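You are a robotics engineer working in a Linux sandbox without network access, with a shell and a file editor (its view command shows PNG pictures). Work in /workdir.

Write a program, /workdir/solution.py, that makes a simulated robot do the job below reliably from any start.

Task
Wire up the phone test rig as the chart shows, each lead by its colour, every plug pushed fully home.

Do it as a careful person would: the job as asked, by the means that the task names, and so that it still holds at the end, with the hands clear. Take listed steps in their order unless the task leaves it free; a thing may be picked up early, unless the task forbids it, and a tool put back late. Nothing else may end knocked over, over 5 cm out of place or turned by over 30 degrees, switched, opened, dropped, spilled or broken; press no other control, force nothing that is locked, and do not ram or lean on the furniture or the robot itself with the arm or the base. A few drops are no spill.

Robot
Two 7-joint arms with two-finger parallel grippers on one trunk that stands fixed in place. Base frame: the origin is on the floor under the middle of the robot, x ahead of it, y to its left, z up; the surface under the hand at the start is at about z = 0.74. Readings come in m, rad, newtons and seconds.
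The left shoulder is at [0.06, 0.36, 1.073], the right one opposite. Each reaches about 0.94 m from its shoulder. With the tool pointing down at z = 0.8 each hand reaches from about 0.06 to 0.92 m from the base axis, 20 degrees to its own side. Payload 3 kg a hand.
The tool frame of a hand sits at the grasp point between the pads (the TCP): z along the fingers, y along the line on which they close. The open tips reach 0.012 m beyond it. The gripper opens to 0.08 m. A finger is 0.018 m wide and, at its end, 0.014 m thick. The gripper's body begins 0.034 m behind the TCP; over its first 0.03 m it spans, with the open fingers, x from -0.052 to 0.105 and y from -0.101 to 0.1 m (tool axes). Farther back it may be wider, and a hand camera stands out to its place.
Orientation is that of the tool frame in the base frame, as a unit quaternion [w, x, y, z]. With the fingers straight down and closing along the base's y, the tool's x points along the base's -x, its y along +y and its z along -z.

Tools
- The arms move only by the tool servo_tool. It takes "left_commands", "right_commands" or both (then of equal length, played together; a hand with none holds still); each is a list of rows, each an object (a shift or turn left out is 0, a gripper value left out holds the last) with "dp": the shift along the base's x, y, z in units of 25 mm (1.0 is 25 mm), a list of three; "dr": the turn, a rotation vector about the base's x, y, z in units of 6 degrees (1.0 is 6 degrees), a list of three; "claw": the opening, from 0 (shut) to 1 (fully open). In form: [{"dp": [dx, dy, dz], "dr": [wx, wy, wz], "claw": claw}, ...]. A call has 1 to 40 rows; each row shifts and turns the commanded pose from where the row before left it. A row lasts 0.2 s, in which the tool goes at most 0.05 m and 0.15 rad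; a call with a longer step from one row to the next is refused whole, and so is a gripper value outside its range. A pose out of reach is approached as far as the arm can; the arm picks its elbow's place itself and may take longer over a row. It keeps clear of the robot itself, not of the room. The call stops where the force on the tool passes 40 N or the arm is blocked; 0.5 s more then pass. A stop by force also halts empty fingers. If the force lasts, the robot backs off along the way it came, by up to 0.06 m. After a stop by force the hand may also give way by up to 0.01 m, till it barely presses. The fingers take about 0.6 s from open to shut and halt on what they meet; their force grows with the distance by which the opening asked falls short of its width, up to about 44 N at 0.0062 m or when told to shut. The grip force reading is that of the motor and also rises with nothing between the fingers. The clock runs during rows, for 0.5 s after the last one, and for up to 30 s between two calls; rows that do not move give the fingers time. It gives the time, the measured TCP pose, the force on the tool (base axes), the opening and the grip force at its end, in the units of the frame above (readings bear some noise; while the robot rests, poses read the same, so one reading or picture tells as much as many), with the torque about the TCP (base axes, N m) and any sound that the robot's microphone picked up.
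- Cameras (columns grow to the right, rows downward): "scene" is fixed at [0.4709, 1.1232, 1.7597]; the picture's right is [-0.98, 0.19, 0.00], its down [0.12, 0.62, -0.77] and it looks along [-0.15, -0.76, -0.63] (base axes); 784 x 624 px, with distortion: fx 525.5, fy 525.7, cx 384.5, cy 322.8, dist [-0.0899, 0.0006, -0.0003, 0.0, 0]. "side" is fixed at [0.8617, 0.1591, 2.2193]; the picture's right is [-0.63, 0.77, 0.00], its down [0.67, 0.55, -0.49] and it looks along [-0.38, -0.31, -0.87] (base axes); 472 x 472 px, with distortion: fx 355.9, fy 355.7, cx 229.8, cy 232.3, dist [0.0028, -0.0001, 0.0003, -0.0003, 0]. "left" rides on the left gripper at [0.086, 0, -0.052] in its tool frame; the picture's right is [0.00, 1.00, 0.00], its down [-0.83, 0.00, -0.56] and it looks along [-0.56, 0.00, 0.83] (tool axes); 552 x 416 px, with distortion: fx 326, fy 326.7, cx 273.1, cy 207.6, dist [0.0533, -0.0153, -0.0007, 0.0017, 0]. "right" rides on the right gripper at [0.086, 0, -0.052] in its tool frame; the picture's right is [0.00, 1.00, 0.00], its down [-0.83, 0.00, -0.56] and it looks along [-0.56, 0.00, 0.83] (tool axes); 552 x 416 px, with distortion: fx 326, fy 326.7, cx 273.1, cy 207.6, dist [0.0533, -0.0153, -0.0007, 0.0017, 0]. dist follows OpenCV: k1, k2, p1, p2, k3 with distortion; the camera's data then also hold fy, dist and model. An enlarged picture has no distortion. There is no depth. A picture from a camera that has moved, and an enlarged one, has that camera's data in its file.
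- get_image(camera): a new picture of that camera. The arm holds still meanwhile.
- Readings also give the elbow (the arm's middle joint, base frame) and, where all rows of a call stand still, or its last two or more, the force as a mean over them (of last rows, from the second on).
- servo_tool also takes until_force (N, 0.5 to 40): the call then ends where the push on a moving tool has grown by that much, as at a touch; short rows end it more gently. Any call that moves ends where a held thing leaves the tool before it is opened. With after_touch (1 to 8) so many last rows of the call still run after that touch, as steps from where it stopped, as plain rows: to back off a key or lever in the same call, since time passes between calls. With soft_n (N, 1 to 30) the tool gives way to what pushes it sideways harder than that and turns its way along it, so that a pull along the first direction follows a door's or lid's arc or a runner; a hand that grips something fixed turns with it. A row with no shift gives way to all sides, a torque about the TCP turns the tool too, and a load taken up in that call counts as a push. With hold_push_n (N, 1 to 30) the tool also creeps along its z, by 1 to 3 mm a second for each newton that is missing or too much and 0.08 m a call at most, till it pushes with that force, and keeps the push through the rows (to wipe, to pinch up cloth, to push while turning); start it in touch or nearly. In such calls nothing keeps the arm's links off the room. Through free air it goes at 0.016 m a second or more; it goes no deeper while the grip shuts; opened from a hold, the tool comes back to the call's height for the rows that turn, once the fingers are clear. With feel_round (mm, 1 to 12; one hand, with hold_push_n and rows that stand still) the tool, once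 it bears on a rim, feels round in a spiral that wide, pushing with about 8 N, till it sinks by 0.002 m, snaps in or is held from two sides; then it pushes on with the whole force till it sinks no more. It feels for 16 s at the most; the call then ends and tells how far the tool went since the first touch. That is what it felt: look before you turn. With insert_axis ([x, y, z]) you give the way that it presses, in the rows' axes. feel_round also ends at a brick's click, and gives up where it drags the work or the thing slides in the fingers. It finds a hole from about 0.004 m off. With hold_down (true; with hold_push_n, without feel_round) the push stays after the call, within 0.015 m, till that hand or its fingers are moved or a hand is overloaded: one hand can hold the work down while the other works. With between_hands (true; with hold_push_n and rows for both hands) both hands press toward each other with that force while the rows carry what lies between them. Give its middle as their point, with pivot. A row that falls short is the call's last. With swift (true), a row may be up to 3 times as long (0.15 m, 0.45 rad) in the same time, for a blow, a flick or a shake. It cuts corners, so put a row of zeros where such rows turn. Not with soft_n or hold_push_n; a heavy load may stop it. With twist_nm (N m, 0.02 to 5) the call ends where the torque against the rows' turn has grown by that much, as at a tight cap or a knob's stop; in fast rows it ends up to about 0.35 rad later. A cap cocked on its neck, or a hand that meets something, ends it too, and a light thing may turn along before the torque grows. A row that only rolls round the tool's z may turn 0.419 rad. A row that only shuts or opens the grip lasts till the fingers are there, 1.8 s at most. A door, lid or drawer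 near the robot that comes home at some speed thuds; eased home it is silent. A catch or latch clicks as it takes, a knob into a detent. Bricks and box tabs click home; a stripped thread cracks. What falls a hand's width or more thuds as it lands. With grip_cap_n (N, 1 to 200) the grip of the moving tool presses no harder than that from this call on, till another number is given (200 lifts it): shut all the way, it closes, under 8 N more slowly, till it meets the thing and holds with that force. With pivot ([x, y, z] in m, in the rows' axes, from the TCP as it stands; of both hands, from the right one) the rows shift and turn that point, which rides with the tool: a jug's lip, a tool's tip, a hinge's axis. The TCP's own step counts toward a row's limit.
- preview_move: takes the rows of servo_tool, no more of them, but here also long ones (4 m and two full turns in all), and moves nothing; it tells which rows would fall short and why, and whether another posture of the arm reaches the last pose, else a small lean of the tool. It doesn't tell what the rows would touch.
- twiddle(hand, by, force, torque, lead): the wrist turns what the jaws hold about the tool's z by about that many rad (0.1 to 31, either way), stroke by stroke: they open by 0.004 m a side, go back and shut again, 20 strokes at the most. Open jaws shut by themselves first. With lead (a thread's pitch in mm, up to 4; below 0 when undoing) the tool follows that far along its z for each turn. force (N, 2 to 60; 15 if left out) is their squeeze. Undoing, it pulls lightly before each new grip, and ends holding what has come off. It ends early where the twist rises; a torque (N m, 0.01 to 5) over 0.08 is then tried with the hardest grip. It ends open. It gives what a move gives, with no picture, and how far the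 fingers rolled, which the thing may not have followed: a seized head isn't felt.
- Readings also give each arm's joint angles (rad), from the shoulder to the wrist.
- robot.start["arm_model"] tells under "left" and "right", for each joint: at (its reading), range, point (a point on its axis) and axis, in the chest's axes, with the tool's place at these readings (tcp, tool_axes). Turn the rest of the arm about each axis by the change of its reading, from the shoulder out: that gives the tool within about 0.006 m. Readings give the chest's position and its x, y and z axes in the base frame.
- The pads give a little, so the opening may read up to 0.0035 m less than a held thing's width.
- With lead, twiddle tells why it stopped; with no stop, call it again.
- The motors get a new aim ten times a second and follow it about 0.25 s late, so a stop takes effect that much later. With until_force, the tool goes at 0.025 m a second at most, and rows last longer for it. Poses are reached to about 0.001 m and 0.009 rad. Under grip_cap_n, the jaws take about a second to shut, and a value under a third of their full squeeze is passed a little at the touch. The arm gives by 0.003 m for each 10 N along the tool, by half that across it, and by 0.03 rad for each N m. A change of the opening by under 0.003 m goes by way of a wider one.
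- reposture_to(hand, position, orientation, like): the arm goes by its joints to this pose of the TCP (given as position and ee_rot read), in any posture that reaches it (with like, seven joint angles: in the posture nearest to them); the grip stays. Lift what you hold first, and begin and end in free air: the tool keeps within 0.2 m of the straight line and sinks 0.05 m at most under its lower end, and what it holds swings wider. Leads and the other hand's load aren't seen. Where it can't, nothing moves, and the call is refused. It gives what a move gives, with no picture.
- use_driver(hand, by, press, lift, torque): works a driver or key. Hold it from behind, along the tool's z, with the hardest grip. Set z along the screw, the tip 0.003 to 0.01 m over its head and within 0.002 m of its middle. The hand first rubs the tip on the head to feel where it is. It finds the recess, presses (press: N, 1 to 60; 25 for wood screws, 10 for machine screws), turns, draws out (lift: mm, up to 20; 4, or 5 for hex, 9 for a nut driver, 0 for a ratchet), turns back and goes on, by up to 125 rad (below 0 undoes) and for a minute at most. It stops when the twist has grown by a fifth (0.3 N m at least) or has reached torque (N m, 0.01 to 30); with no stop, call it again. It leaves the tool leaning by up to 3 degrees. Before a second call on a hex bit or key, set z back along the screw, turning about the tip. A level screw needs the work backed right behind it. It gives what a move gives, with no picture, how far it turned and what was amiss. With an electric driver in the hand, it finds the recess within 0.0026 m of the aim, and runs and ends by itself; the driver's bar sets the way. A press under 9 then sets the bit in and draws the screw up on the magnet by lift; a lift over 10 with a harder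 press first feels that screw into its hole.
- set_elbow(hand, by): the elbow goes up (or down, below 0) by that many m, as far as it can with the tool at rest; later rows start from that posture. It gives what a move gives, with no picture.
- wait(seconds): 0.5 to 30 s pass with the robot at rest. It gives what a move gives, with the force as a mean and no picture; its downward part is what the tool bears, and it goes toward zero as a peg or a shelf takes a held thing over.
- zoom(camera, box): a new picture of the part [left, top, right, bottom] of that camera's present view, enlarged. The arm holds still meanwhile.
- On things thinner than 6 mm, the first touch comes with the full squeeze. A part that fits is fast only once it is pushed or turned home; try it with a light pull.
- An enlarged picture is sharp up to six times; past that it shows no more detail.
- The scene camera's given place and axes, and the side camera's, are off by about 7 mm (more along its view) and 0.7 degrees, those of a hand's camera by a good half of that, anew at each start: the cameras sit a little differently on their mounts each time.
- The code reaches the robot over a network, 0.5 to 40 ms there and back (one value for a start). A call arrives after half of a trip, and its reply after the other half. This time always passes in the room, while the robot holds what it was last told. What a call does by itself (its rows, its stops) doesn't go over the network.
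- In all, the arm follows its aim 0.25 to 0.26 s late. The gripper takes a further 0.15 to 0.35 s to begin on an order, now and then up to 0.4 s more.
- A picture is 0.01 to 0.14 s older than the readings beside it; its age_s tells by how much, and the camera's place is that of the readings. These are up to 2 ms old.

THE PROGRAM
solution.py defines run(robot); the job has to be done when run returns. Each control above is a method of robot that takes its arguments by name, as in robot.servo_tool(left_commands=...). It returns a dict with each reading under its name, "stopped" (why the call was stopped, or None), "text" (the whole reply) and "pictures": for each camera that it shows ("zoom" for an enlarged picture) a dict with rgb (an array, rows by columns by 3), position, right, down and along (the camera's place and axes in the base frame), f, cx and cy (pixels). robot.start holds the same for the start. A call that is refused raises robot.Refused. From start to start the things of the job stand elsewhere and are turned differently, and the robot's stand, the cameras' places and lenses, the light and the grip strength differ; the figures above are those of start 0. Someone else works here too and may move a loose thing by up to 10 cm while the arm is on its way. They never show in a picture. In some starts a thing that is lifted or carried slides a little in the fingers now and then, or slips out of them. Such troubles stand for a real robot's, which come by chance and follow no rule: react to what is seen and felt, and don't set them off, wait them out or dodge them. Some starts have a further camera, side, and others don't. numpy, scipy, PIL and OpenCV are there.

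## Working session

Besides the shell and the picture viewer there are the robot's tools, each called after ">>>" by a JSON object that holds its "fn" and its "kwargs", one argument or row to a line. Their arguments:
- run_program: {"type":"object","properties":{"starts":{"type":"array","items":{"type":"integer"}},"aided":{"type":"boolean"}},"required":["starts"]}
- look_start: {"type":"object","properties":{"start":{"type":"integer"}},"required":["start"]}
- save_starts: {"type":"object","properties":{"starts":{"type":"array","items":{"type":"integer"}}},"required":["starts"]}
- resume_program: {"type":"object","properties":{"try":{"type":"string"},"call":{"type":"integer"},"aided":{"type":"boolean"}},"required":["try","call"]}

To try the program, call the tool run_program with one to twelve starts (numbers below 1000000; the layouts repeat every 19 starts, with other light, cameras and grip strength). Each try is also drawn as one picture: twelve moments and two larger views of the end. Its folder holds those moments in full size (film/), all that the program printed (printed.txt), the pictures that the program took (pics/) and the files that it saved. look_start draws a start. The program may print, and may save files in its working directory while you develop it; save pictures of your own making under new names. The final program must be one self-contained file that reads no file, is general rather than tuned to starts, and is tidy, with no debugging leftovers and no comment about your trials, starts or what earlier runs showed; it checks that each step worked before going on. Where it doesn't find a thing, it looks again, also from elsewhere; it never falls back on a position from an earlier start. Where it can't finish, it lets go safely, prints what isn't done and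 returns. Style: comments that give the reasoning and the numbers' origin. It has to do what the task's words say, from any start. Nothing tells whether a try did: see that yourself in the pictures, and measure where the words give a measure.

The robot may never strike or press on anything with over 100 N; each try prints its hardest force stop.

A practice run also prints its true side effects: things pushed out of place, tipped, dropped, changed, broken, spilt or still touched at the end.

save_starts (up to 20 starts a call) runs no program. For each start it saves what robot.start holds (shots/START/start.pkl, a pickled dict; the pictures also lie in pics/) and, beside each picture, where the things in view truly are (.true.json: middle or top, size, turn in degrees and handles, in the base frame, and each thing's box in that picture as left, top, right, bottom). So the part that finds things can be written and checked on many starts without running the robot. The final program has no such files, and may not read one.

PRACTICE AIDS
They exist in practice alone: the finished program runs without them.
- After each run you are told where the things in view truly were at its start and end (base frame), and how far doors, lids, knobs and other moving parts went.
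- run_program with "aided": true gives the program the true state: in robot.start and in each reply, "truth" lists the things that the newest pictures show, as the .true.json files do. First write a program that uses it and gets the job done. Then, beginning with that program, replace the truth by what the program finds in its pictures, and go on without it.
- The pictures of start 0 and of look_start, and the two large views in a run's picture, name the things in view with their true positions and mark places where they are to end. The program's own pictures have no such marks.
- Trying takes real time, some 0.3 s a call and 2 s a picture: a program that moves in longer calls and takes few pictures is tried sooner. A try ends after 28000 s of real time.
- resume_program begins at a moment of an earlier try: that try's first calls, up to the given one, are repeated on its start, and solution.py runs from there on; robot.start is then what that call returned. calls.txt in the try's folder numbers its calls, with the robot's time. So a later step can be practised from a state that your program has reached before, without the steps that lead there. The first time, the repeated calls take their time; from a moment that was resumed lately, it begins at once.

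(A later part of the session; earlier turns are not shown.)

```bash
cd /workdir && cat src/g_job.py
```

```text
# ---------------------------------------------------------------------------------------------
# The job
# ---------------------------------------------------------------------------------------------

LOOK_TILT = np.radians(15)          # the camera then looks almost straight down
FAR_BACK = -0.19                    # plugs behind this line need a view of their own
SHOW_X, SHOW_Z = -0.075, 0.065      # where a held plug is measured: just clear of the plugged leads
TRAVEL_Z = 0.09                     # with the TCP this high the hand passes over every case
SNAG_FORCE = 5      # N: well over a lead's weight and stiffness, half of what it takes to seat a plug
PATIENCE = 24       # tries in a row at one lead


class Job:
    def __init__(self, robot):
        self.arms = Arms(robot)
        self.hand = None                # the working hand; the other one watches it
        self.wiring = {}                # colour -> its two sockets, from the chart
        self.faulty = []                # sockets whose plugs looked wrong at the last inspection
        self.plugged = {}               # socket name -> colour
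        self.sightings = {}             # colour -> y of its loose plugs when last seen
        self.tries = Counter()          # colour -> tries since one of its plugs went in
        self.stuck = set()              # leads to be moved before they are gripped again
        self.drift = {hand: np.zeros(3) for hand in HANDS}      # sockets as felt, less as seen
        self.dice = np.random.default_rng(0)

    def free_sockets(self, colour):
        return [socket for socket in self.wiring[colour] if socket.name not in self.plugged]

    def used_sockets(self, colour=None):
        return [socket for socket in SOCKETS if socket.name in self.plugged
                and colour in (None, self.plugged[socket.name])]

    # ----- getting about -----

    def watch_pose(self, y):
        """Where the other hand stands, out of the way, to see a plug held at `y` from the side."""
        side = SIDE[self.hand]
        target = np.array([SHOW_X, side * min(side * y, max(side * socket.place[1] for socket in SOCKETS)), SHOW_Z])
        for effort in np.linspace(0, 1, 11):    # at a long stretch it keeps farther off and leans back
            pose = looking_at(target, 0.31 + 0.1 * effort, side * np.pi / 2, *np.radians([15, 10, -40 * side * effort]))
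            if self.arms.span(OTHER[self.hand], pose) < GREATEST_SPAN:
                break
        return pose

    def travel(self, *path, opening=None, **options):
        """Take the working hand along `path`, with the other one keeping its distance."""
        stopped = self.arms.move({self.hand: path, OTHER[self.hand]: [self.watch_pose(pose.p[1]) for pose in path]},
                                 openings=None if opening is None else {self.hand: opening}, **options)
        if stopped:
            raise Trouble(f"a move of the {self.hand} hand ended early: {stopped}")

    def carry(self, *path):
        self.travel(*path, pace=0.02, until_force=SNAG_FORCE)

    def feel_to(self, *path, pace=0.005):
        """Move the working hand alone till it meets something. Returns whether it did."""
        return bool(self.arms.move({self.hand: path}, pace, until_force=SNAG_FORCE))

    def at_height(self, z):
        tool = self.arms.pose(self.hand)
        return tool.shifted((z - tool.p[2]) * Z)

    def hand_for(self, y):
        return "left" if y + self.arms.frame.p[1] > 0 else "right"

    def workspace(self, colour, plug):
        # If nothing else helps, the arm may fold a little more tightly.
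        return Workspace(self.arms, self.hand, plug.place, obstacles(self.used_sockets()),
                         LEAST_SPAN - 0.003 * self.tries[colour])

    # ----- looking -----

    def read_wiring(self):
        """Read the chart that stands behind the instruments, from other places if need be."""
        for distance, y in product((0.45, 0.38), (-0.47, -0.32, -0.62, -0.17, -0.77)):
            self.hand = self.hand_for(y)
            # Aimed low in the picture, the chart is clear of the fingers.
            self.travel(looking_at(np.array([0.25, y, 0.15]), distance, *np.radians([0, 25, -8])))
            self.arms.tag = 'chart'  #DBG
            if wiring := read_chart(self.arms.look(self.hand)):
                return wiring
            log('NOTE chart unread')  #DBG
        raise Trouble("the chart could not be read")

    def overview_pose(self, y, far_back=False):
        x, tilt = (-0.10, 0) if far_back else (-0.05, LOOK_TILT)
        return camera_at(np.array([x, y, 0.26]), camera_ahead(0, tilt))

    def wide_map(self, hand):
        self.arms.tag = 'over'  #DBG
        view = self.arms.look(hand)
        return BenchMap(view, self.arms.pose(hand), self.arms.width(hand), (-0.15, view.pose.p[1]), 0.22, 0.001)

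    def overview(self, y, near, far_back=False):
        """A map of the bench round `y`, by the hand that can work between there and `near`."""
        y = np.clip(y, -0.9, 0.03)
        self.hand = self.hand_for((2 * y + near) / 3)
        self.travel(self.overview_pose(y, far_back), opening=FULL_OPENING)
        self.arms.mind_elbows()
        return self.wide_map(self.hand)

    def close_map(self, place, reach=0.065, level=PLUG_LEVEL):
        """A map from straight above, so that raised cables show where they really are."""
        foot = np.array([min(place[0], -0.028), place[1], level])
        for lean in np.radians(range(0, 30, 4)):        # close to the robot it has to lean away
            pose = Pose(foot, turned(lean * Y)) @ camera_at(0.165 * Z, camera_ahead(0, LOOK_TILT))
            if self.arms.span(self.hand, pose) > LEAST_SPAN + 0.015:
                break
        self.travel(pose, opening=FULL_OPENING)
        self.arms.mind_elbows()
        self.arms.tag = 'close %.4f %.4f %.4f %.4f' % (*place, reach, level)  #DBG
        view = self.arms.look(self.hand, [*place, level], 1.4)
        return BenchMap(view, self.arms.pose(self.hand), self.arms.width(self.hand), place, reach, 0.0005, level)

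    def as_seen(self, socket, bench):
        """Where a seated plug shows on a map of the bench."""
        eye, middle = bench.eye, socket.place - BODY_LENGTH / 2 * X - PLUG_LEVEL * Z
        return Plug((eye + (middle - eye) * eye[2] / (eye[2] - middle[2]))[:2], 0, socket.kind, 1)

    def loose_plugs(self, bench, colour):
        free = self.free_sockets(colour)
        # Any seated plug casts a shadow that may pass for black.
        seated = [self.as_seen(socket, bench) for socket in self.used_sockets(None if colour == "black" else colour)]
        return [plug for plug in bench.plugs(colour, sorted({socket.kind for socket in free}))
                if plug.place[0] < -0.005 and not any(overlap(plug, other) for other in seated)][:len(free)]

    def survey(self):
        """Note where each lead lies. Returns them in the order in which they bury each other least."""
        maps = []
        for stops in ((-0.02, -0.5), (-0.26, -0.74)):
            self.arms.move({hand: [self.overview_pose(y)] for hand, y in zip(HANDS, stops)})
            maps += [self.wide_map(hand) for hand in HANDS]
        harm = Counter()        # (a, b) -> harm of doing a before b
        for colour in self.wiring:
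            bench, plugs = max(((bench, self.loose_plugs(bench, colour)) for bench in maps),
                               key=lambda found: sum(plug.score for plug in found[1]))
            if plugs:
                self.sightings[colour] = plugs[0].place[1]
                harm.update({(colour, other): 1.5 for other in bench.lying_on(colour, plugs)})
                harm.update({(other, colour): sum(covers(hanging_loop(sockets), plug) for plug in plugs)
                             for other, sockets in self.wiring.items()})
        order, waiting = [], list(self.wiring)
        while waiting:
            order.append(min(waiting, key=lambda a: sum(1.5 * harm[a, b] - harm[b, a] for b in waiting if b != a)))
            waiting.remove(order[-1])
        log('SURVEY', {c: round(float(y), 3) for c, y in self.sightings.items()}, order, 'harm', round(sum(harm[a, b] for i, a in enumerate(order) for b in order[i + 1:]), 1), 'was', round(sum(harm[a, b] for i, a in enumerate(list(self.wiring)) for b in list(self.wiring)[i + 1:]), 1))  #DBG
        return order

    def find(self, colour):
        """A map centred on this lead, and its loose plugs; none if they are hidden."""
        home = np.mean([socket.place[1] for socket in self.free_sockets(colour)])
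        start = self.sightings.get(colour, home)
        # A plugged lead cannot be far, but a loose one may be anywhere.
        shifts = (0, 0.2, -0.2) if self.used_sockets(colour) else (0, 0.2, -0.2, 0.4, -0.4, 0.6, -0.6)
        seen = []
        for y, far_back in product([start + shift for shift in shifts if -1.0 < start + shift < 0.15], (False, True)):
            bench = self.overview(y, home, far_back)
            plugs = self.loose_plugs(bench, colour)
            seen += plugs
            # A poor match is taken at first; if that leads nowhere, a better one is looked for.
            if plugs and plugs[0].score > (0.3 if self.tries[colour] < 3 else 0.5):
                break
        if seen:
            x, y = max(seen, key=lambda plug: plug.score).place
            self.sightings[colour] = y
            if not plugs or abs(y - bench.eye[1]) > 0.08 or far_back != (x < FAR_BACK):
                bench = self.overview(y, home, x < FAR_BACK)
                plugs = self.loose_plugs(bench, colour)
        return bench, plugs

    def clutter(self, colour, bench, plug, cable):
        # From a socket the cable hangs for about 13 cm before it lies on the bench.
        hanging = [bench.cable(colour, self.as_seen(socket, bench), 0.13) for socket in self.used_sockets(colour)]
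        return bench.clutter(colour, plug, cable, hanging, set(self.plugged.values()))

    # ----- gripping and letting go -----

    def grip_at(self, tool, opening, shut=0.0, pace=0.005):
        """Come straight down to `tool` and shut the fingers, unless they land high on something."""
        arms, hover = self.arms, tool.shifted(0.04 * Z)
        self.travel(tool.shifted(max(0.045, TRAVEL_Z - tool.p[2]) * Z), opening=opening)
        arms.move({self.hand: [hover]}, 0.02)
        arms.settle(self.hand, hover)
        if self.feel_to(tool.shifted(0.006 * Z)) or self.feel_to(tool, pace=pace) or arms.force(self.hand)[2] > 2:
            short = arms.pose(self.hand).p[2] - tool.p[2]
            if short > 0.006:       # more than a cable's thickness
                raise Trouble(f"the fingers landed on something {short:.3f} m too high")
            arms.move({self.hand: [arms.pose(self.hand).shifted(0.0005 * Z)]})
        arms.set_fingers(self.hand, shut)

    def let_go(self):
        """Open the fingers a little and rise to travel height, with no cable caught on them."""
        arms = self.arms
        if arms.width(self.hand) < 0.02:
            arms.set_fingers(self.hand, arms.width(self.hand) + 0.008)
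        for sway in (-0.012, 0.0, 0.01, -0.03):
            tug = arms.force(self.hand) * (1, 1, 0)
            if np.linalg.norm(tug) > 2.5:       # well over the noise: a taut cable, which needs slack
                log('NOTE slack')  #DBG
                slack = arms.pose(self.hand).shifted(0.03 * unit(tug))
                slack.p[0] = min(slack.p[0], max(arms.pose(self.hand).p[0], SHOW_X))
                self.feel_to(slack)
            if arms.pose(self.hand).p[2] > TRAVEL_Z - 0.005 or not self.feel_to(self.at_height(TRAVEL_Z).shifted(sway * X)):
                return
            log('NOTE caught while rising')  #DBG
            self.feel_to(arms.pose(self.hand).shifted(-0.005 * Z))

    def lay_down(self, tool):
        """Lay what is held down at this tool pose, or as near to it as its cable allows."""
        here = self.arms.pose(self.hand)
        if here.p[0] > SHOW_X and here.p[2] > 0.025:
            self.feel_to(here.shifted((SHOW_X - here.p[0]) * X))
        height = max(self.arms.pose(self.hand).p[2], 0.06 * (np.linalg.norm((here.p - tool.p)[:2]) > 0.04))
        try:
            self.carry(self.at_height(height), tool.shifted((height - tool.p[2]) * Z))
        except Trouble:
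            pass        # then it is laid down here
        self.feel_to(self.at_height(tool.p[2] + 0.003))

    # ----- pulling a plug into the clear -----

    def pull_clear(self, colour, bench, plug, cable):
        """Draw a plug out from under other leads, or away from the cases, by its cable."""
        used = self.used_sockets(colour)
        spread = self.tries[colour] - 1         # the longer it takes, the more ways are tried
        pull = plan_pull(cable, bench, self.clutter(colour, bench, plug, cable), self.workspace(colour, plug),
                         used[0].place if used else None, lambda n: spread * self.dice.random(n))
        if pull is None:
            raise Trouble(f"the {colour} cable cannot be reached")
        log('PULL', colour, pull.cost, pull.start.p, np.degrees(wrap(pull.start.heading)), pull.end.p, np.degrees(wrap(pull.end.heading)), 'spot', *pull.spot)  #DBG
        # The cable's middle is only 2 mm up, so the fingers go down till they touch the bench.
        # Shut to half its thickness they hold it well and do not wedge on it.
        self.grip_at(pull.start.shifted(-0.002 * Z), PINCH_OPENING, shut=0.0012, pace=0.002)
        log('PINCH', self.arms.width(self.hand), self.arms.pose(self.hand).p[2] - pull.start.p[2])  #DBG
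        if self.arms.width(self.hand) < 0.002:
            raise Trouble(f"the fingers missed the {colour} cable")
        self.stuck.discard(colour)
        self.sightings[colour] = pull.spot[1]
        try:
            self.carry(pull.start.shifted(0.01 * Z), pull.end.shifted(0.01 * Z))
        finally:
            self.feel_to(self.at_height(pull.end.p[2] + 0.003))
        self.let_go()

    def dig_out(self, colour):
        """Follow a lead from its plugged end to where it disappears, and pull on that end."""
        if not self.used_sockets(colour):
            raise Trouble(f"no {colour} plug was seen")
        socket = self.used_sockets(colour)[0]
        y = socket.place[1]
        for _ in range(2):      # the second look is from between the two ends
            bench = self.overview(y, socket.place[1])
            cable = bench.cable(colour, self.as_seen(socket, bench), CABLE_LENGTH + 0.05)[::-1] + (0, 0, np.pi)
            y = (socket.place[1] + cable[0, 1]) / 2
        self.pull_clear(colour, bench, Plug(cable[0, :2], cable[0, 2] + np.pi, socket.kind, 0), cable)

    # ----- plugging in -----

    def holds(self, kind):
        # The pads give, so the opening reads about 0.7 mm less than the plug's width.
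        return abs(self.arms.width(self.hand) + 0.0007 - KINDS[kind].width) < 0.0017

    def insertion_pose(self, socket, held):
        """The tool with its plug home, or None; if the hand needs the room, the plug may slope a little."""
        home = Pose(socket.place + self.drift[self.hand] * (0, 1, 1))
        boxes = obstacles([other for other in self.used_sockets() if other is not socket])
        for slope in np.radians([0, -3, 3, -6, 6]):
            tool = home @ Pose(r=turned(slope * Y)) @ Pose(-BODY_LENGTH / 2 * X) @ held.inverse()
            if tool.r[0, 2] < np.sin(np.radians(42)) and clearance(tool, KINDS[socket.kind].width, boxes) > 0.0005:
                return tool
        return None

    def push_home(self, socket, held, force, feel):
        """Push till the plug sinks no more. Returns whether it snapped in, and how far it is off."""
        arms = self.arms
        heard = len(arms.sounds)
        arms.servo({self.hand: [{}] * 3}, hold_push_n=force, feel_round=feel, insert_axis=list(arms.frame.r[:, 0]))
        off = (arms.pose(self.hand) @ held).apply(BODY_LENGTH / 2 * X) - socket.place
        log('INSERT', socket.name, self.hand, force, 'off', (off * 1e3).round(1), 'drift', (self.drift[self.hand] * 1e3).round(1), arms.sounds[heard:], arms.reading['time'])  #DBG
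        return "snap" in arms.sounds[heard:], off

    def measure(self, colour, socket, expected):
        """Show the held plug to the other hand. Returns how it sits in the fingers, and how surely."""
        arms, scorers = self.arms, []
        for z in (SHOW_Z, SHOW_Z + 0.035):
            self.carry(Pose([SHOW_X, socket.place[1], z]) @ expected.inverse())
            arms.tag = 'side %s %s %s' % (colour, socket.kind, ' '.join('%.5f' % v for v in np.r_[expected.p, Rotation.from_matrix(expected.r).as_rotvec()]))  #DBG
            view = arms.look(OTHER[self.hand], (arms.pose(self.hand) @ expected).p, 3)
            scorers.append(side_scorer(view, arms.pose(self.hand), expected, socket.kind, colour))
            held, quality = measure_hold(scorers, expected)
            log('HOLD', quality, ((expected.inverse() @ held).p * 1e3).round(1), np.degrees(expected.turn_to(held)[1]), arms.width(self.hand))  #DBG
            # A surprising result may come from the cables behind it, so then that background is changed.
            if quality > 0.25 and np.linalg.norm(held.p - expected.p) < 0.004 and np.linalg.norm(held.turn_to(expected)) < 0.08:
                break
        return held, quality

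    def seat(self, colour, socket, held):
        """Feel the held plug into its socket and push it home."""
        arms, hand = self.arms, self.hand
        for _ in range(3):
            held, quality = self.measure(colour, socket, held)
            home = self.insertion_pose(socket, held)
            if quality < 0.1 or not self.holds(socket.kind) or home is None:
                raise Trouble(f"the {colour} plug sits badly in the fingers")
            before = home.shifted(-(KINDS[socket.kind].tip + 0.003) * X)
            if self.feel_to(before.shifted(-0.008 * X), before):
                raise Trouble(f"the {colour} plug caught before {socket.name}")
            arms.settle(hand, before)
            # The catch takes about 10 N; a plug that went in a little askew needs more.
            snapped, off = self.push_home(socket, held, 18, 4)
            if not snapped and off[0] > 0.002 - KINDS[socket.kind].tip:
                snapped, off = self.push_home(socket, held, 28, 1)
            if snapped:
                self.drift[hand] += 0.4 * np.clip(off - self.drift[hand], -0.002, 0.002)
                self.plugged[socket.name] = colour
                return
            arms.move({hand: [arms.pose(hand).shifted(-0.025 * X)]}, 0.005)
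        raise Trouble(f"the {colour} plug did not snap into {socket.name}")

    def before_socket(self, socket, held):
        """The tool pose that lays the held plug on the bench, facing its socket."""
        return lying(Plug((-0.12, socket.place[1]), 0, socket.kind, 1)) @ held.inverse()

    def plug_in(self, colour, plug, socket, grip, covered):
        """Take `plug` to `socket`; `covered` says that a cable lies over its front."""
        arms = self.arms
        self.stuck.add(colour)
        self.grip_at(grip.tool, grip.opening)
        # The width in the fingers tells the two ends of a USB lead apart better than the picture.
        fitting = [s for s in [socket] + self.free_sockets(colour) if self.holds(s.kind)]
        if not fitting:
            raise Trouble(f"the fingers closed to {arms.width(self.hand):.4f} m on the {colour} plug")
        socket, tool = fitting[0], arms.pose(self.hand)
        held = tool.inverse() @ lying(plug._replace(heading=grip.facing, kind=socket.kind))
        held.p[1] = 0
        rest = tool.shifted([*(-(0.032 if covered else 0.008) * toward(plug.heading)), 0])
        # On a long way the lead is lifted higher, so that it does not sweep the others along.
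        height = np.interp(abs(socket.place[1] - plug.place[1]) + 0.05 * abs(wrap(grip.facing)), (0.05, 0.15), (0.07, 0.10))
        try:
            self.carry(rest.shifted(0.006 * Z), rest.shifted(height * Z),
                       Pose([SHOW_X, socket.place[1], height]) @ held.inverse())
            rest = self.before_socket(socket, held)
            if self.insertion_pose(socket, held):
                self.seat(colour, socket, held)
                self.tries[colour] = 0
            else:       # this grip has no room at a tall case, but now the plug can be taken afresh
                self.lay_down(rest)
                self.sightings[colour] = socket.place[1]
            self.stuck.discard(colour)
        except Trouble:
            if arms.width(self.hand) > 0.0015:
                self.lay_down(rest)
            else:
                self.stuck.discard(colour)
            self.sightings[colour] = arms.pose(self.hand).p[1]
            raise
        self.let_go()

    # ----- choosing what to do -----

    def grip_for(self, colour, bench, plug):
        clutter = self.clutter(colour, bench, plug, bench.cable(colour, plug, 0.05))
        grip = plan_grip(plug, bench, clutter, self.workspace(colour, plug))
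        front = placed([*plug.place, plug.heading], patch((0.008, 0.032), (0, 0.003)))
        return grip, bench.at(clutter, front)[..., 0].mean() > 0.06

    def choose(self, colour, bench, plugs):
        """The plug to take next and its socket."""
        options = []
        for plug in plugs:
            grip, _ = self.grip_for(colour, bench, plug)
            for socket in (socket for socket in self.free_sockets(colour) if socket.kind == plug.kind):
                # A short way leaves the second plug where it is, unless the cable then hangs over it.
                cable = np.linspace((-0.05, socket.place[1]), plug.place - 0.15 * toward(plug.heading), 30)
                options.append((min(grip.cost if grip else 15, 15) + 30 * abs(plug.place[1] - socket.place[1])
                                + sum(4 * covers(cable, other) for other in plugs if other is not plug)
                                - 8 * plug.score + (self.tries[colour] - 1) * self.dice.random(), plug, socket))
        return min(options, key=lambda option: option[0])[1:]

    def advance(self, colour):
        """Take one step with this lead: plug one end in, or else move it to where it can be gripped."""
        bench, plugs = self.find(colour)
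        log('FOUND', colour, [(round(p.score, 2), p.place.round(3).tolist(), round(np.degrees(p.heading)), p.kind) for p in plugs])  #DBG
        if not plugs:
            return self.dig_out(colour)
        plug, socket = self.choose(colour, bench, plugs)
        if others := [other.place[1] for other in plugs if other is not plug]:
            self.sightings[colour] = others[0]
        close = self.close_map(plug.place)
        same = [other for other in close.plugs(colour, [plug.kind]) if np.linalg.norm(other.place - plug.place) < 0.02]
        if same:
            plug = same[0]
            grip, covered = self.grip_for(colour, close, plug)
            log('CLOSE', colour, plug.score, plug.place, np.degrees(plug.heading), socket.name, 'grip', grip and (round(float(grip.cost), 1), round(float(grip.opening), 4), round(np.degrees(grip.tool.heading)), round(np.degrees(np.arccos(-grip.tool.r[2, 2])))), covered, 'HIGH' if grip and plan_grip.gap > LOW_GAP else '')  #DBG
            # Now and then a stuck plug is simply gripped again, in case its cable is no help.
            if grip and grip.cost < 4 + self.tries[colour] and (colour not in self.stuck or self.tries[colour] % 4 == 3):
                return self.plug_in(colour, plug, socket, grip, covered)
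        elif self.tries[colour] % 2:
            raise Trouble(f"the {colour} plug was not there on a closer look")
        cable = bench.cable(colour, plug, 0.31)
        middle = (cable[:, 1].min() + cable[:, 1].max()) / 2
        if abs(middle - bench.eye[1]) > 0.06:       # the cable runs off toward the picture's side
            bench = self.overview(middle, middle)
            cable = bench.cable(colour, plug, 0.31)
        return self.pull_clear(colour, bench, plug, cable)

    def still_to_try(self, colours):
        return [colour for colour in colours if self.free_sockets(colour) and self.tries[colour] < PATIENCE]

    def wire(self, queue):
        """Plug these leads in, in this order as far as they allow it."""
        while queue := self.still_to_try(queue):
            if self.arms.reading['time'] > 3000: break  #DBG
            colour = queue[0]
            self.tries[colour] += 1
            log('=====', colour, self.tries[colour], self.arms.reading['time'])  #DBG
            try:
                self.advance(colour)
            except Trouble as trouble:
                log('TROUBLE', trouble)  #DBG
                self.let_go()
            if self.tries[colour] % 4 == 0 and self.tries[colour]:
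                queue.append(queue.pop(0))      # the others may make way for it

    # ----- checking -----

    def press(self, socket, afresh):
        """Grip a seated plug and push it home once more; if `afresh`, draw it out and seat it anew."""
        arms, colour = self.arms, self.plugged[socket.name]
        log('=====', 'redo' if afresh else 'press', socket.name.replace(' ', '_'), arms.reading['time'])  #DBG
        self.hand = self.hand_for(socket.place[1])
        held = grip_pose((-0.002, 0), 0, np.radians(20)).inverse() @ lying(Plug((0, 0), 0, socket.kind, 1))
        try:
            self.grip_at(self.insertion_pose(socket, held).shifted(-0.002 * X), KINDS[socket.kind].width + 0.011)
            if not self.holds(socket.kind):
                if arms.width(self.hand) < 0.006:
                    del self.plugged[socket.name]
                raise Trouble(f"the fingers closed to {arms.width(self.hand):.4f} m at {socket.name}")
            if afresh:
                del self.plugged[socket.name]
                arms.move({self.hand: [arms.pose(self.hand).shifted(-0.025 * X)]}, 0.005)
                self.seat(colour, socket, held)
            else:
                self.push_home(socket, held, 18, 1)
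        except Trouble as trouble:
            log('TROUBLE', trouble)  #DBG
            if socket.name not in self.plugged:
                self.sightings[colour] = socket.place[1]
                if self.holds(socket.kind):
                    self.lay_down(self.before_socket(socket, held))
        self.let_go()

    def inspect(self):
        """Look at the plugs from above, three sockets at a time. Returns those that are not home."""
        faulty = []
        for first in range(0, len(SOCKETS), 3):
            middle = np.mean([SOCKETS[first + i].place[1] for i in (0, 2)])
            self.hand = self.hand_for(middle)
            panel = self.close_map((-0.028, middle), 0.075, SOCKET_Z)
            for socket in (socket for socket in SOCKETS[first:first + 3] if socket.name in self.plugged):
                home = np.array([self.drift[self.hand][0] - BODY_LENGTH / 2, socket.place[1], 0])
                fit, quality = search(panel.outline_scorer(socket.kind, self.plugged[socket.name]),
                                      trials_round(home - 0.008 * X, (0.012, 0.003, 0.18), (25, 7, 7)), (0.001, 0.001, 0.03))
                log('CHECK', socket.name, self.plugged[socket.name], round(quality, 2), ((fit - home) * (1e3, 1e3, 57.3)).round(1))  #DBG
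                # The camera places a seated plug to about 1 mm and 2 degrees; a loose one sags and skews.
                if quality < 0.08 or (np.abs(fit - home) > (0.003, 0.0028, 0.08)).any():
                    faulty.append(socket)
        return faulty

    # ----- the whole -----

    def work(self):
        self.arms.find_rig()
        self.wiring = self.read_wiring()
        self.wire(self.survey())
        self.faulty = self.inspect()
        for _ in range(3):
            for socket in self.faulty:
                self.press(socket, afresh=True)
            self.wire(self.wiring)
            # A tug on its cable can draw a plug out by less than a picture shows for certain.
            for socket in self.used_sockets():
                self.press(socket, afresh=False)
            self.faulty = self.inspect()
            if not self.faulty and not self.still_to_try(self.wiring):
                break
        for y in (-0.7, -0.4, -0.1):  #DBG
            self.overview(y, y)  #DBG

    def stand_clear(self):
        """Put down anything still held, then raise both hands well above the bench."""
        arms = self.arms
        if self.hand:
            if 0.002 < arms.width(self.hand) < 0.017 and arms.pose(self.hand).p[0] < -0.03:
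                self.lay_down(self.at_height(FINGER_REACH))
            self.let_go()
            arms.move({hand: [Pose([-0.12, arms.pose(hand).p[1], 0.3], arms.pose(hand).r)] for hand in HANDS})

    def report(self):
        undone = [f"the {colour} lead is not plugged into {socket.name}"
                  for colour in self.wiring for socket in self.free_sockets(colour)]
        undone += [f"the plug in {socket.name} may not be fully home" for socket in self.faulty]
        if not self.wiring:
            undone = ["no lead is plugged in"]
        print("Not done: " + "; ".join(undone) if undone else f"All {len(self.plugged)} plugs are home as the chart shows.")


def run(robot):
    job = Job(robot)
    for stage in (job.work, job.stand_clear):
        try:
            stage()
        except (Trouble, robot.Refused) as trouble:
            print("Stopped:", trouble)
    job.report()
```

```bash
cd /workdir && cat src/a_model.py src/c_arms.py
```

```text
"""Wire up the phone test rig as its chart shows.

The two hand cameras are first calibrated on the rig's own sockets. Then, plug by plug: one hand
finds the plug from above and picks it up, the other hand's camera measures from the side how it
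sits in the fingers, and the plug is felt into its socket until it snaps home.

Places are in the bench frame (metres): the origin lies on the bench under the leftmost socket, x
points into the instruments, y to the left and z up. Loose plugs therefore have x < 0.
"""
from collections import Counter, namedtuple
from itertools import product

import cv2
import numpy as np
from scipy.optimize import least_squares
from scipy.spatial.transform import Rotation
import pickle  #DBG
LOG = []  #DBG
def log(*a):  #DBG
    if not LOG: LOG.append(open('log.txt', 'w'))  #DBG
    print(*[np.round(v, 4).tolist() if isinstance(v, (np.ndarray, float)) else v for v in a], file=LOG[0], flush=True)  #DBG

# ---------------------------------------------------------------------------------------------
# The equipment. Sizes are the parts' own, measured in calibrated close-up pictures.
# ---------------------------------------------------------------------------------------------

BENCH_Z = 0.74          # the bench top in the base frame, as the robot's data sheet gives it
SOCKET_PITCH = 0.038
SOCKET_Z = 0.036
BOX_MARGIN = 0.025      # a case reaches this far beyond its outer sockets
BOX_DEPTH = 0.15

# Name, height, distance from the previous socket to its first one, and its sockets.
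INSTRUMENTS = [
    ("SUPPLY", 0.102, 0.0, [("-", "banana"), ("+", "banana")]),
    ("METER", 0.093, 0.073, [("A", "banana"), ("COM", "banana"), ("V", "banana")]),
    ("FIXTURE", 0.070, 0.072, [("GND", "banana"), ("BATT", "banana"), ("TEST", "banana"),
                               ("UART", "uart"), ("AUDIO", "audio"), ("USB", "usb-c")]),
    ("PROGRAMMER", 0.070, 0.068, [("UART", "uart"), ("AUDIO", "audio"), ("USB", "usb-c"),
                                  ("12V", "barrel")]),
    ("HUB", 0.070, 0.065, [("1", "usb-a"), ("2", "usb-a"), ("12V", "barrel")]),
]

# Width and height of the moulded body, length of the metal tip, and the half sizes of the inner
# outline printed round the socket (one number for a circle).
Kind = namedtuple("Kind", "width height tip outline")
KINDS = {
    "banana": Kind(0.011, 0.011, 0.016, (0.0029,)),
    "audio": Kind(0.010, 0.010, 0.014, (0.0027,)),
    "barrel": Kind(0.011, 0.011, 0.0095, (0.0037,)),
    "uart": Kind(0.015, 0.012, 0.013, (0.0068, 0.005)),
    "usb-c": Kind(0.012, 0.007, 0.0065, (0.0052, 0.0024)),
    "usb-a": Kind(0.016, 0.008, 0.010, (0.007, 0.0032)),
}
BODY_LENGTH = 0.028     # of every plug
BOOT_LENGTH = 0.009     # the tapered strain relief behind the body
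CABLE_LENGTH = 0.40

# Hue (degrees) and saturation of the coloured leads once the grey bench is balanced to neutral.
HUES = {"pink": (337, 0.40), "red": (2, 0.62), "orange": (23, 0.70), "yellow": (45, 0.70),
        "green": (132, 0.52), "blue": (220, 0.65), "purple": (268, 0.48)}
COLOURS = list(HUES) + ["black", "white"]
CASE_COLOURS = {"METER": "yellow", "PROGRAMMER": "red", "HUB": "blue"}

Socket = namedtuple("Socket", "name kind place")


def lay_out_rig():
    """The sockets from left to right, and each instrument's case as (low corner, high corner)."""
    sockets, cases, y = [], {}, 0.0
    for box, height, gap, ports in INSTRUMENTS:
        first = y - gap
        for i, (label, kind) in enumerate(ports):
            y = first - i * SOCKET_PITCH
            sockets.append(Socket(f"{box} {label}", kind, np.array([0.0, y, SOCKET_Z])))
        cases[box] = (np.array([0.0, y - BOX_MARGIN, 0.0]),
                      np.array([BOX_DEPTH, first + BOX_MARGIN, height]))
    return sockets, cases


SOCKETS, CASES = lay_out_rig()
X, Y, Z = np.eye(3)


class Trouble(Exception):
    """A step did not work; the message says what was seen or felt."""


# ---------------------------------------------------------------------------------------------
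# Poses
# ---------------------------------------------------------------------------------------------

class Pose:
    """A rigid placement: position p and rotation matrix r."""

    def __init__(self, p=(0, 0, 0), r=np.eye(3)):
        self.p, self.r = np.array(p, float), np.array(r, float)

    def __matmul__(self, other):
        return Pose(self.apply(other.p), self.r @ other.r)

    def apply(self, points):
        return np.asarray(points) @ self.r.T + self.p

    def inverse(self):
        return Pose(-self.r.T @ self.p, self.r.T)

    def shifted(self, by):
        return Pose(self.p + by, self.r)

    def turn_to(self, other):
        return Rotation.from_matrix(other.r @ self.r.T).as_rotvec()

    def toward(self, other, share):
        return Pose(self.p + share * (other.p - self.p), turned(share * self.turn_to(other)) @ self.r)

    @property
    def heading(self):
        return np.arctan2(self.r[1, 0], self.r[0, 0])


def turned(rotation_vector):
    return Rotation.from_rotvec(rotation_vector).as_matrix()


def unit(v):
    return v / np.linalg.norm(v, axis=-1, keepdims=True)


def wrap(angle):
    return (angle + np.pi) % (2 * np.pi) - np.pi


def camera_behind(heading, tilt):
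    """Fingers down but for `tilt` toward `heading`; the camera trails and looks that way."""
    return turned(heading * Z) @ turned(-tilt * Y) @ np.diag([-1.0, 1.0, -1.0])


def camera_ahead(heading, tilt):
    """The same with the hand turned round, so that the tilt lifts the camera over the cases."""
    return camera_behind(heading + np.pi, -tilt)


def ramp(value, low, high):
    return np.clip((value - low) / (high - low), 0, 1)


# ---------------------------------------------------------------------------------------------
# The arms and their cameras
# ---------------------------------------------------------------------------------------------

HANDS = ("left", "right")
SIDE = {"left": 1, "right": -1}
OTHER = {"left": "right", "right": "left"}
CAMERA_PLACE = np.array([0.086, 0.0, -0.052])   # in the tool frame, from the data sheet
CAMERA_LEAN = np.radians(34)                    # of its line of sight toward the fingers
FULL_OPENING = 0.08
SHOULDERS = {"left": np.array([0.06, 0.36]), "right": np.array([0.06, -0.36])}      # in the base frame
# From the arm model: the wrist is 0.207 m behind the TCP. Nearer to the shoulder than the least
# span the arm folds onto itself, and at the greatest it is almost straight.
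WRIST = np.array([0.0, 0.0, -0.207])
LEAST_SPAN, GREATEST_SPAN = 0.335, 0.75


def camera_at(place, rotation):
    """The tool pose that puts the hand's camera at `place`."""
    return Pose(place - rotation @ CAMERA_PLACE, rotation)


def looking_at(target, distance, heading, dip, lift=0.0, roll=0.0):
    """A camera-behind pose that sees `target` from `dip` above it, `lift` off the picture's middle."""
    sight = turned(heading * Z) @ turned(dip * Y) @ X
    return camera_at(target - distance * sight,
                     turned(roll * sight) @ camera_behind(heading, np.pi / 2 - dip - CAMERA_LEAN - lift))


def wrist_turn(hand, heading):
    """A heading as the hand's last joint counts it: the wrist cannot turn past about 110 degrees inward."""
    middle = SIDE[hand] * np.radians(70)
    return middle + wrap(heading - middle)


def waypoints(hand, start, end, shares):
    """Poses along the straight way between two, with the heading changing the way the wrist can."""
    headings = np.interp(shares, (0, 1), [wrist_turn(hand, pose.heading) for pose in (start, end)])
    start, end = (Pose(pose.p, turned(-pose.heading * Z) @ pose.r) for pose in (start, end))
    poses = [start.toward(end, share) for share in shares]
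    return [Pose(pose.p, turned(heading * Z) @ pose.r) for pose, heading in zip(poses, headings)]


def steps_between(poses):
    return [(b.p - a.p, a.turn_to(b)) for a, b in zip(poses, poses[1:])]


class Arms:
    """Moves both hands and takes their pictures, all in the bench frame."""

    def __init__(self, robot):
        self.robot, self.reading = robot, robot.start
        self.frame = Pose()
        self.mount_errors = {hand: Pose() for hand in HANDS}
        self.casts = {hand: np.ones(3) for hand in HANDS}
        # Rows are relative to the pose last commanded, so that is kept (in the base frame).
        self.aims = {hand: self.pose(hand) for hand in HANDS}
        self.sounds = []

    def pose(self, hand):
        w, x, y, z = self.reading[hand + "_ee_rot"]
        rotation = Rotation.from_quat([x, y, z, w]).as_matrix()
        return self.frame.inverse() @ Pose(self.reading[hand + "_position"], rotation)

    def width(self, hand):
        return self.reading[hand + "_width"]

    def force(self, hand):
        return np.array(self.reading[hand + "_contact_force"]) @ self.frame.r

    def listen(self, reply):
        self.sounds += str(reply.get("heard") or "").replace(",", " ").split()

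    def servo(self, rows, **options):
        """Play rows for one or both hands. Returns why the robot stopped early, or None."""
        count = max(map(len, rows.values()))
        for first in range(0, count, 40):
            self.reading = self.robot.servo_tool(
                **{hand + "_commands": (own + [{}] * count)[:count][first:first + 40]
                   for hand, own in rows.items()}, **options)
            self.listen(self.reading)
            self.calls += 1  #DBG
            for hand in rows: log('   .', self.calls, self.reading['time'], hand[0], self.pose(hand).p, 'e', ((self.frame @ self.pose(hand)).p - self.aims[hand].p).round(4) * 1e3, 'F', self.force(hand).round(1), 'w', self.width(hand), 'q', np.round(self.reading[hand + '_joint angles'], 1), self.reading.get('heard') or '', (self.reading['stopped'] or '')[:150])  #DBG
            stopped = self.reading["stopped"] or ("out of reach" if "out of reach" in self.reading["text"] else None)
            if stopped or "hold_push_n" in options:
                if not self.reading["stopped"] and stopped: log('NOTE out of reach')  #DBG
                self.aims.update({hand: self.frame @ self.pose(hand) for hand in rows})
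                return stopped
        return None
    calls, frame_known, tag = 0, None, ''  #DBG

    def move(self, paths, pace=0.045, openings=None, **options):
        """Take the named hands through their lists of poses in step, at most `pace` m a row."""
        rows = {hand: [] for hand in paths}
        for hand in paths:
            # About half of the servo's error outlasts a move; that half is made up for in the next.
            self.aims[hand] = self.aims[hand].toward(self.frame @ self.pose(hand), 0.5)
        for poses in zip(*paths.values()):
            legs = {hand: (hand, self.aims[hand], self.frame @ pose) for hand, pose in zip(paths, poses)}
            # The servo allows 0.05 m and 0.15 rad a row.
            needed = max(10 * max(np.linalg.norm(shift) / pace, np.linalg.norm(turn) / 0.14) for leg in legs.values()
                         for shift, turn in steps_between(waypoints(*leg, np.linspace(0, 1, 11))))
            middles = np.arange(int(needed) + 3) + 0.5
            speeds = np.minimum(2, np.minimum(middles, middles[::-1]))      # ease in and out
            for hand, leg in legs.items():
                rows[hand] += [{"dp": list(shift / 0.025), "dr": list(np.degrees(turn) / 6)} for shift, turn
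                               in steps_between(waypoints(*leg, np.r_[0, speeds.cumsum() / speeds.sum()]))]
                self.aims[hand] = leg[2]
        for hand, opening in (openings or {}).items():
            rows[hand][0]["claw"] = opening / FULL_OPENING
        return self.servo(rows, **options)

    def settle(self, hand, pose):
        """Correct a pose till it is as good as the servo makes it."""
        for _ in range(3):
            if np.linalg.norm(self.pose(hand).p - pose.p) < 0.0008:
                break
            self.move({hand: [pose]})
        if np.linalg.norm(self.pose(hand).p - pose.p) > 0.003 or np.linalg.norm(self.pose(hand).turn_to(pose)) > 0.06:
            raise Trouble(f"the {hand} hand cannot reach the pose")

    def inward(self, hand, place):
        """The angle by which the arm swings toward the robot's middle to reach `place`."""
        x, y = self.frame.apply(place)[:2] - SHOULDERS[hand]
        return -SIDE[hand] * np.arctan2(y, x)

    def span(self, hand, pose):
        """How far the wrist is from the shoulder, seen from above, with the tool at `pose`."""
        return np.linalg.norm((self.frame @ pose).apply(WRIST)[:2] - SHOULDERS[hand])

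    def mind_elbows(self):
        """Keep the elbows swung out by about 45 degrees; both hands must be in free air.

        With an elbow straight up, work this near the robot takes the shoulder and the wrist
        through their dead points (joints 2 and 6 at zero), and the arm twists round.
        """
        for hand in HANDS:
            pose, joints = self.frame @ self.pose(hand), self.reading[hand + "_joint angles"]
            inward = self.inward(hand, self.pose(hand).p)
            outward = np.array([np.sin(inward), SIDE[hand] * np.cos(inward)])
            swing = (self.reading[hand + "_elbow"][:2] - SHOULDERS[hand]) @ outward
            if not (0.10 < swing < 0.27 and min(joints[1], joints[5]) > 0.1):
                last = SIDE[hand] * wrist_turn(hand, pose.heading) + inward - 2.3
                try:
                    self.reading = self.robot.reposture_to(
                        hand=hand, position=self.reading[hand + "_position"], orientation=self.reading[hand + "_ee_rot"],
                        like=[inward - 1.4, 0.8, 1.4, 2.4, -1.2, 0.8, last])
                except self.robot.Refused:
                    log('NOTE refused')  #DBG
                    continue        # the servo manages in most postures
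                self.aims[hand] = self.frame @ self.pose(hand)
                log('ELBOW', hand, swing, np.round(joints, 1), np.round(self.reading[hand + "_joint angles"], 1), self.reading['time'])  #DBG

    def set_fingers(self, hand, opening):
        # The gripper begins up to 0.75 s late and needs up to 0.6 s.
        self.servo({hand: [{"claw": opening / FULL_OPENING}, {}, {}]})

    def picture(self, hand, box=None):
        self.calls += 1  #DBG
        if self.frame_known is None: log('SHOT')  #DBG
        reply = self.robot.zoom(camera=hand, box=box) if box else self.robot.get_image(camera=hand)
        self.listen(reply)
        if reply.get("heard"): log('NOTE heard in picture', reply["heard"])  #DBG
        return reply["pictures"]["zoom" if box else hand]

    def camera_pose(self, hand, picture):
        return self.frame.inverse() @ stated_camera_pose(picture) @ self.mount_errors[hand]

    def look(self, hand, target=None, zoom=1):
        """A view from the hand's camera: the whole picture, or the part round `target` enlarged."""
        box = None
        if target is not None:
            whole = View(self.robot.start["pictures"][hand], self.pose(hand) @ self.mounts[hand])
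            size = np.array(whole.rgb.shape[1::-1])
            corner = np.clip(whole.project(target) - size / zoom / 2, 0, size - size / zoom)
            box = [int(v) for v in (*corner, *(corner + size / zoom))]
        picture = self.picture(hand, box)
        view = View(picture, self.camera_pose(hand, picture), self.casts[hand])
        view.name = '%03d_%s' % (self.calls, hand if box is None else 'zoom')  #DBG
        log('VIEW', view.name, hand, np.r_[view.pose.p, Rotation.from_matrix(view.pose.r).as_rotvec(), self.casts[hand]].round(6).tolist(), np.r_[self.pose(OTHER[hand]).p, Rotation.from_matrix(self.pose(OTHER[hand]).r).as_rotvec(), self.pose(hand).p, Rotation.from_matrix(self.pose(hand).r).as_rotvec()].round(6).tolist(), self.tag)  #DBG
        return view

    def find_rig(self):
        """Find the instruments, then calibrate both cameras on their sockets."""
        pictures = self.robot.start["pictures"]
        stated = {hand: self.pose(hand).inverse() @ stated_camera_pose(pictures[hand]) for hand in HANDS}
        self.frame = rough_rig_place([View(pictures[hand], stated_camera_pose(pictures[hand]),
                                           colour_cast(pictures[hand])) for hand in HANDS])
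        self.mind_elbows()
        # Far, near, steep and slanting views keep the twelve mounting errors apart.
        shots = {hand: [] for hand in HANDS}
        for distance, *angles in ((0.36, 0, 35, 0), (0.22, 32, 37, 0), (0.20, 0, 55, 10),
                                  (0.21, 0, 33, 0), (0.22, -32, 37, 0)):
            self.move({hand: [looking_at([0, y, SOCKET_Z], distance, *np.radians(angles))]
                       for hand, y in zip(HANDS, (-0.13, -0.62))})
            for hand in HANDS:
                shots[hand].append(self.picture(hand))
        self.frame, self.mount_errors, miss = calibrate(shots, self.frame)
        self.frame_known = True  #DBG
        log('FRAME', self.frame.p, self.frame.heading, miss * 1e3)  #DBG
        self.mounts = {hand: stated[hand] @ self.mount_errors[hand] for hand in HANDS}
        self.casts = {hand: np.median([colour_cast(p) for p in shots[hand]], 0) for hand in HANDS}
```

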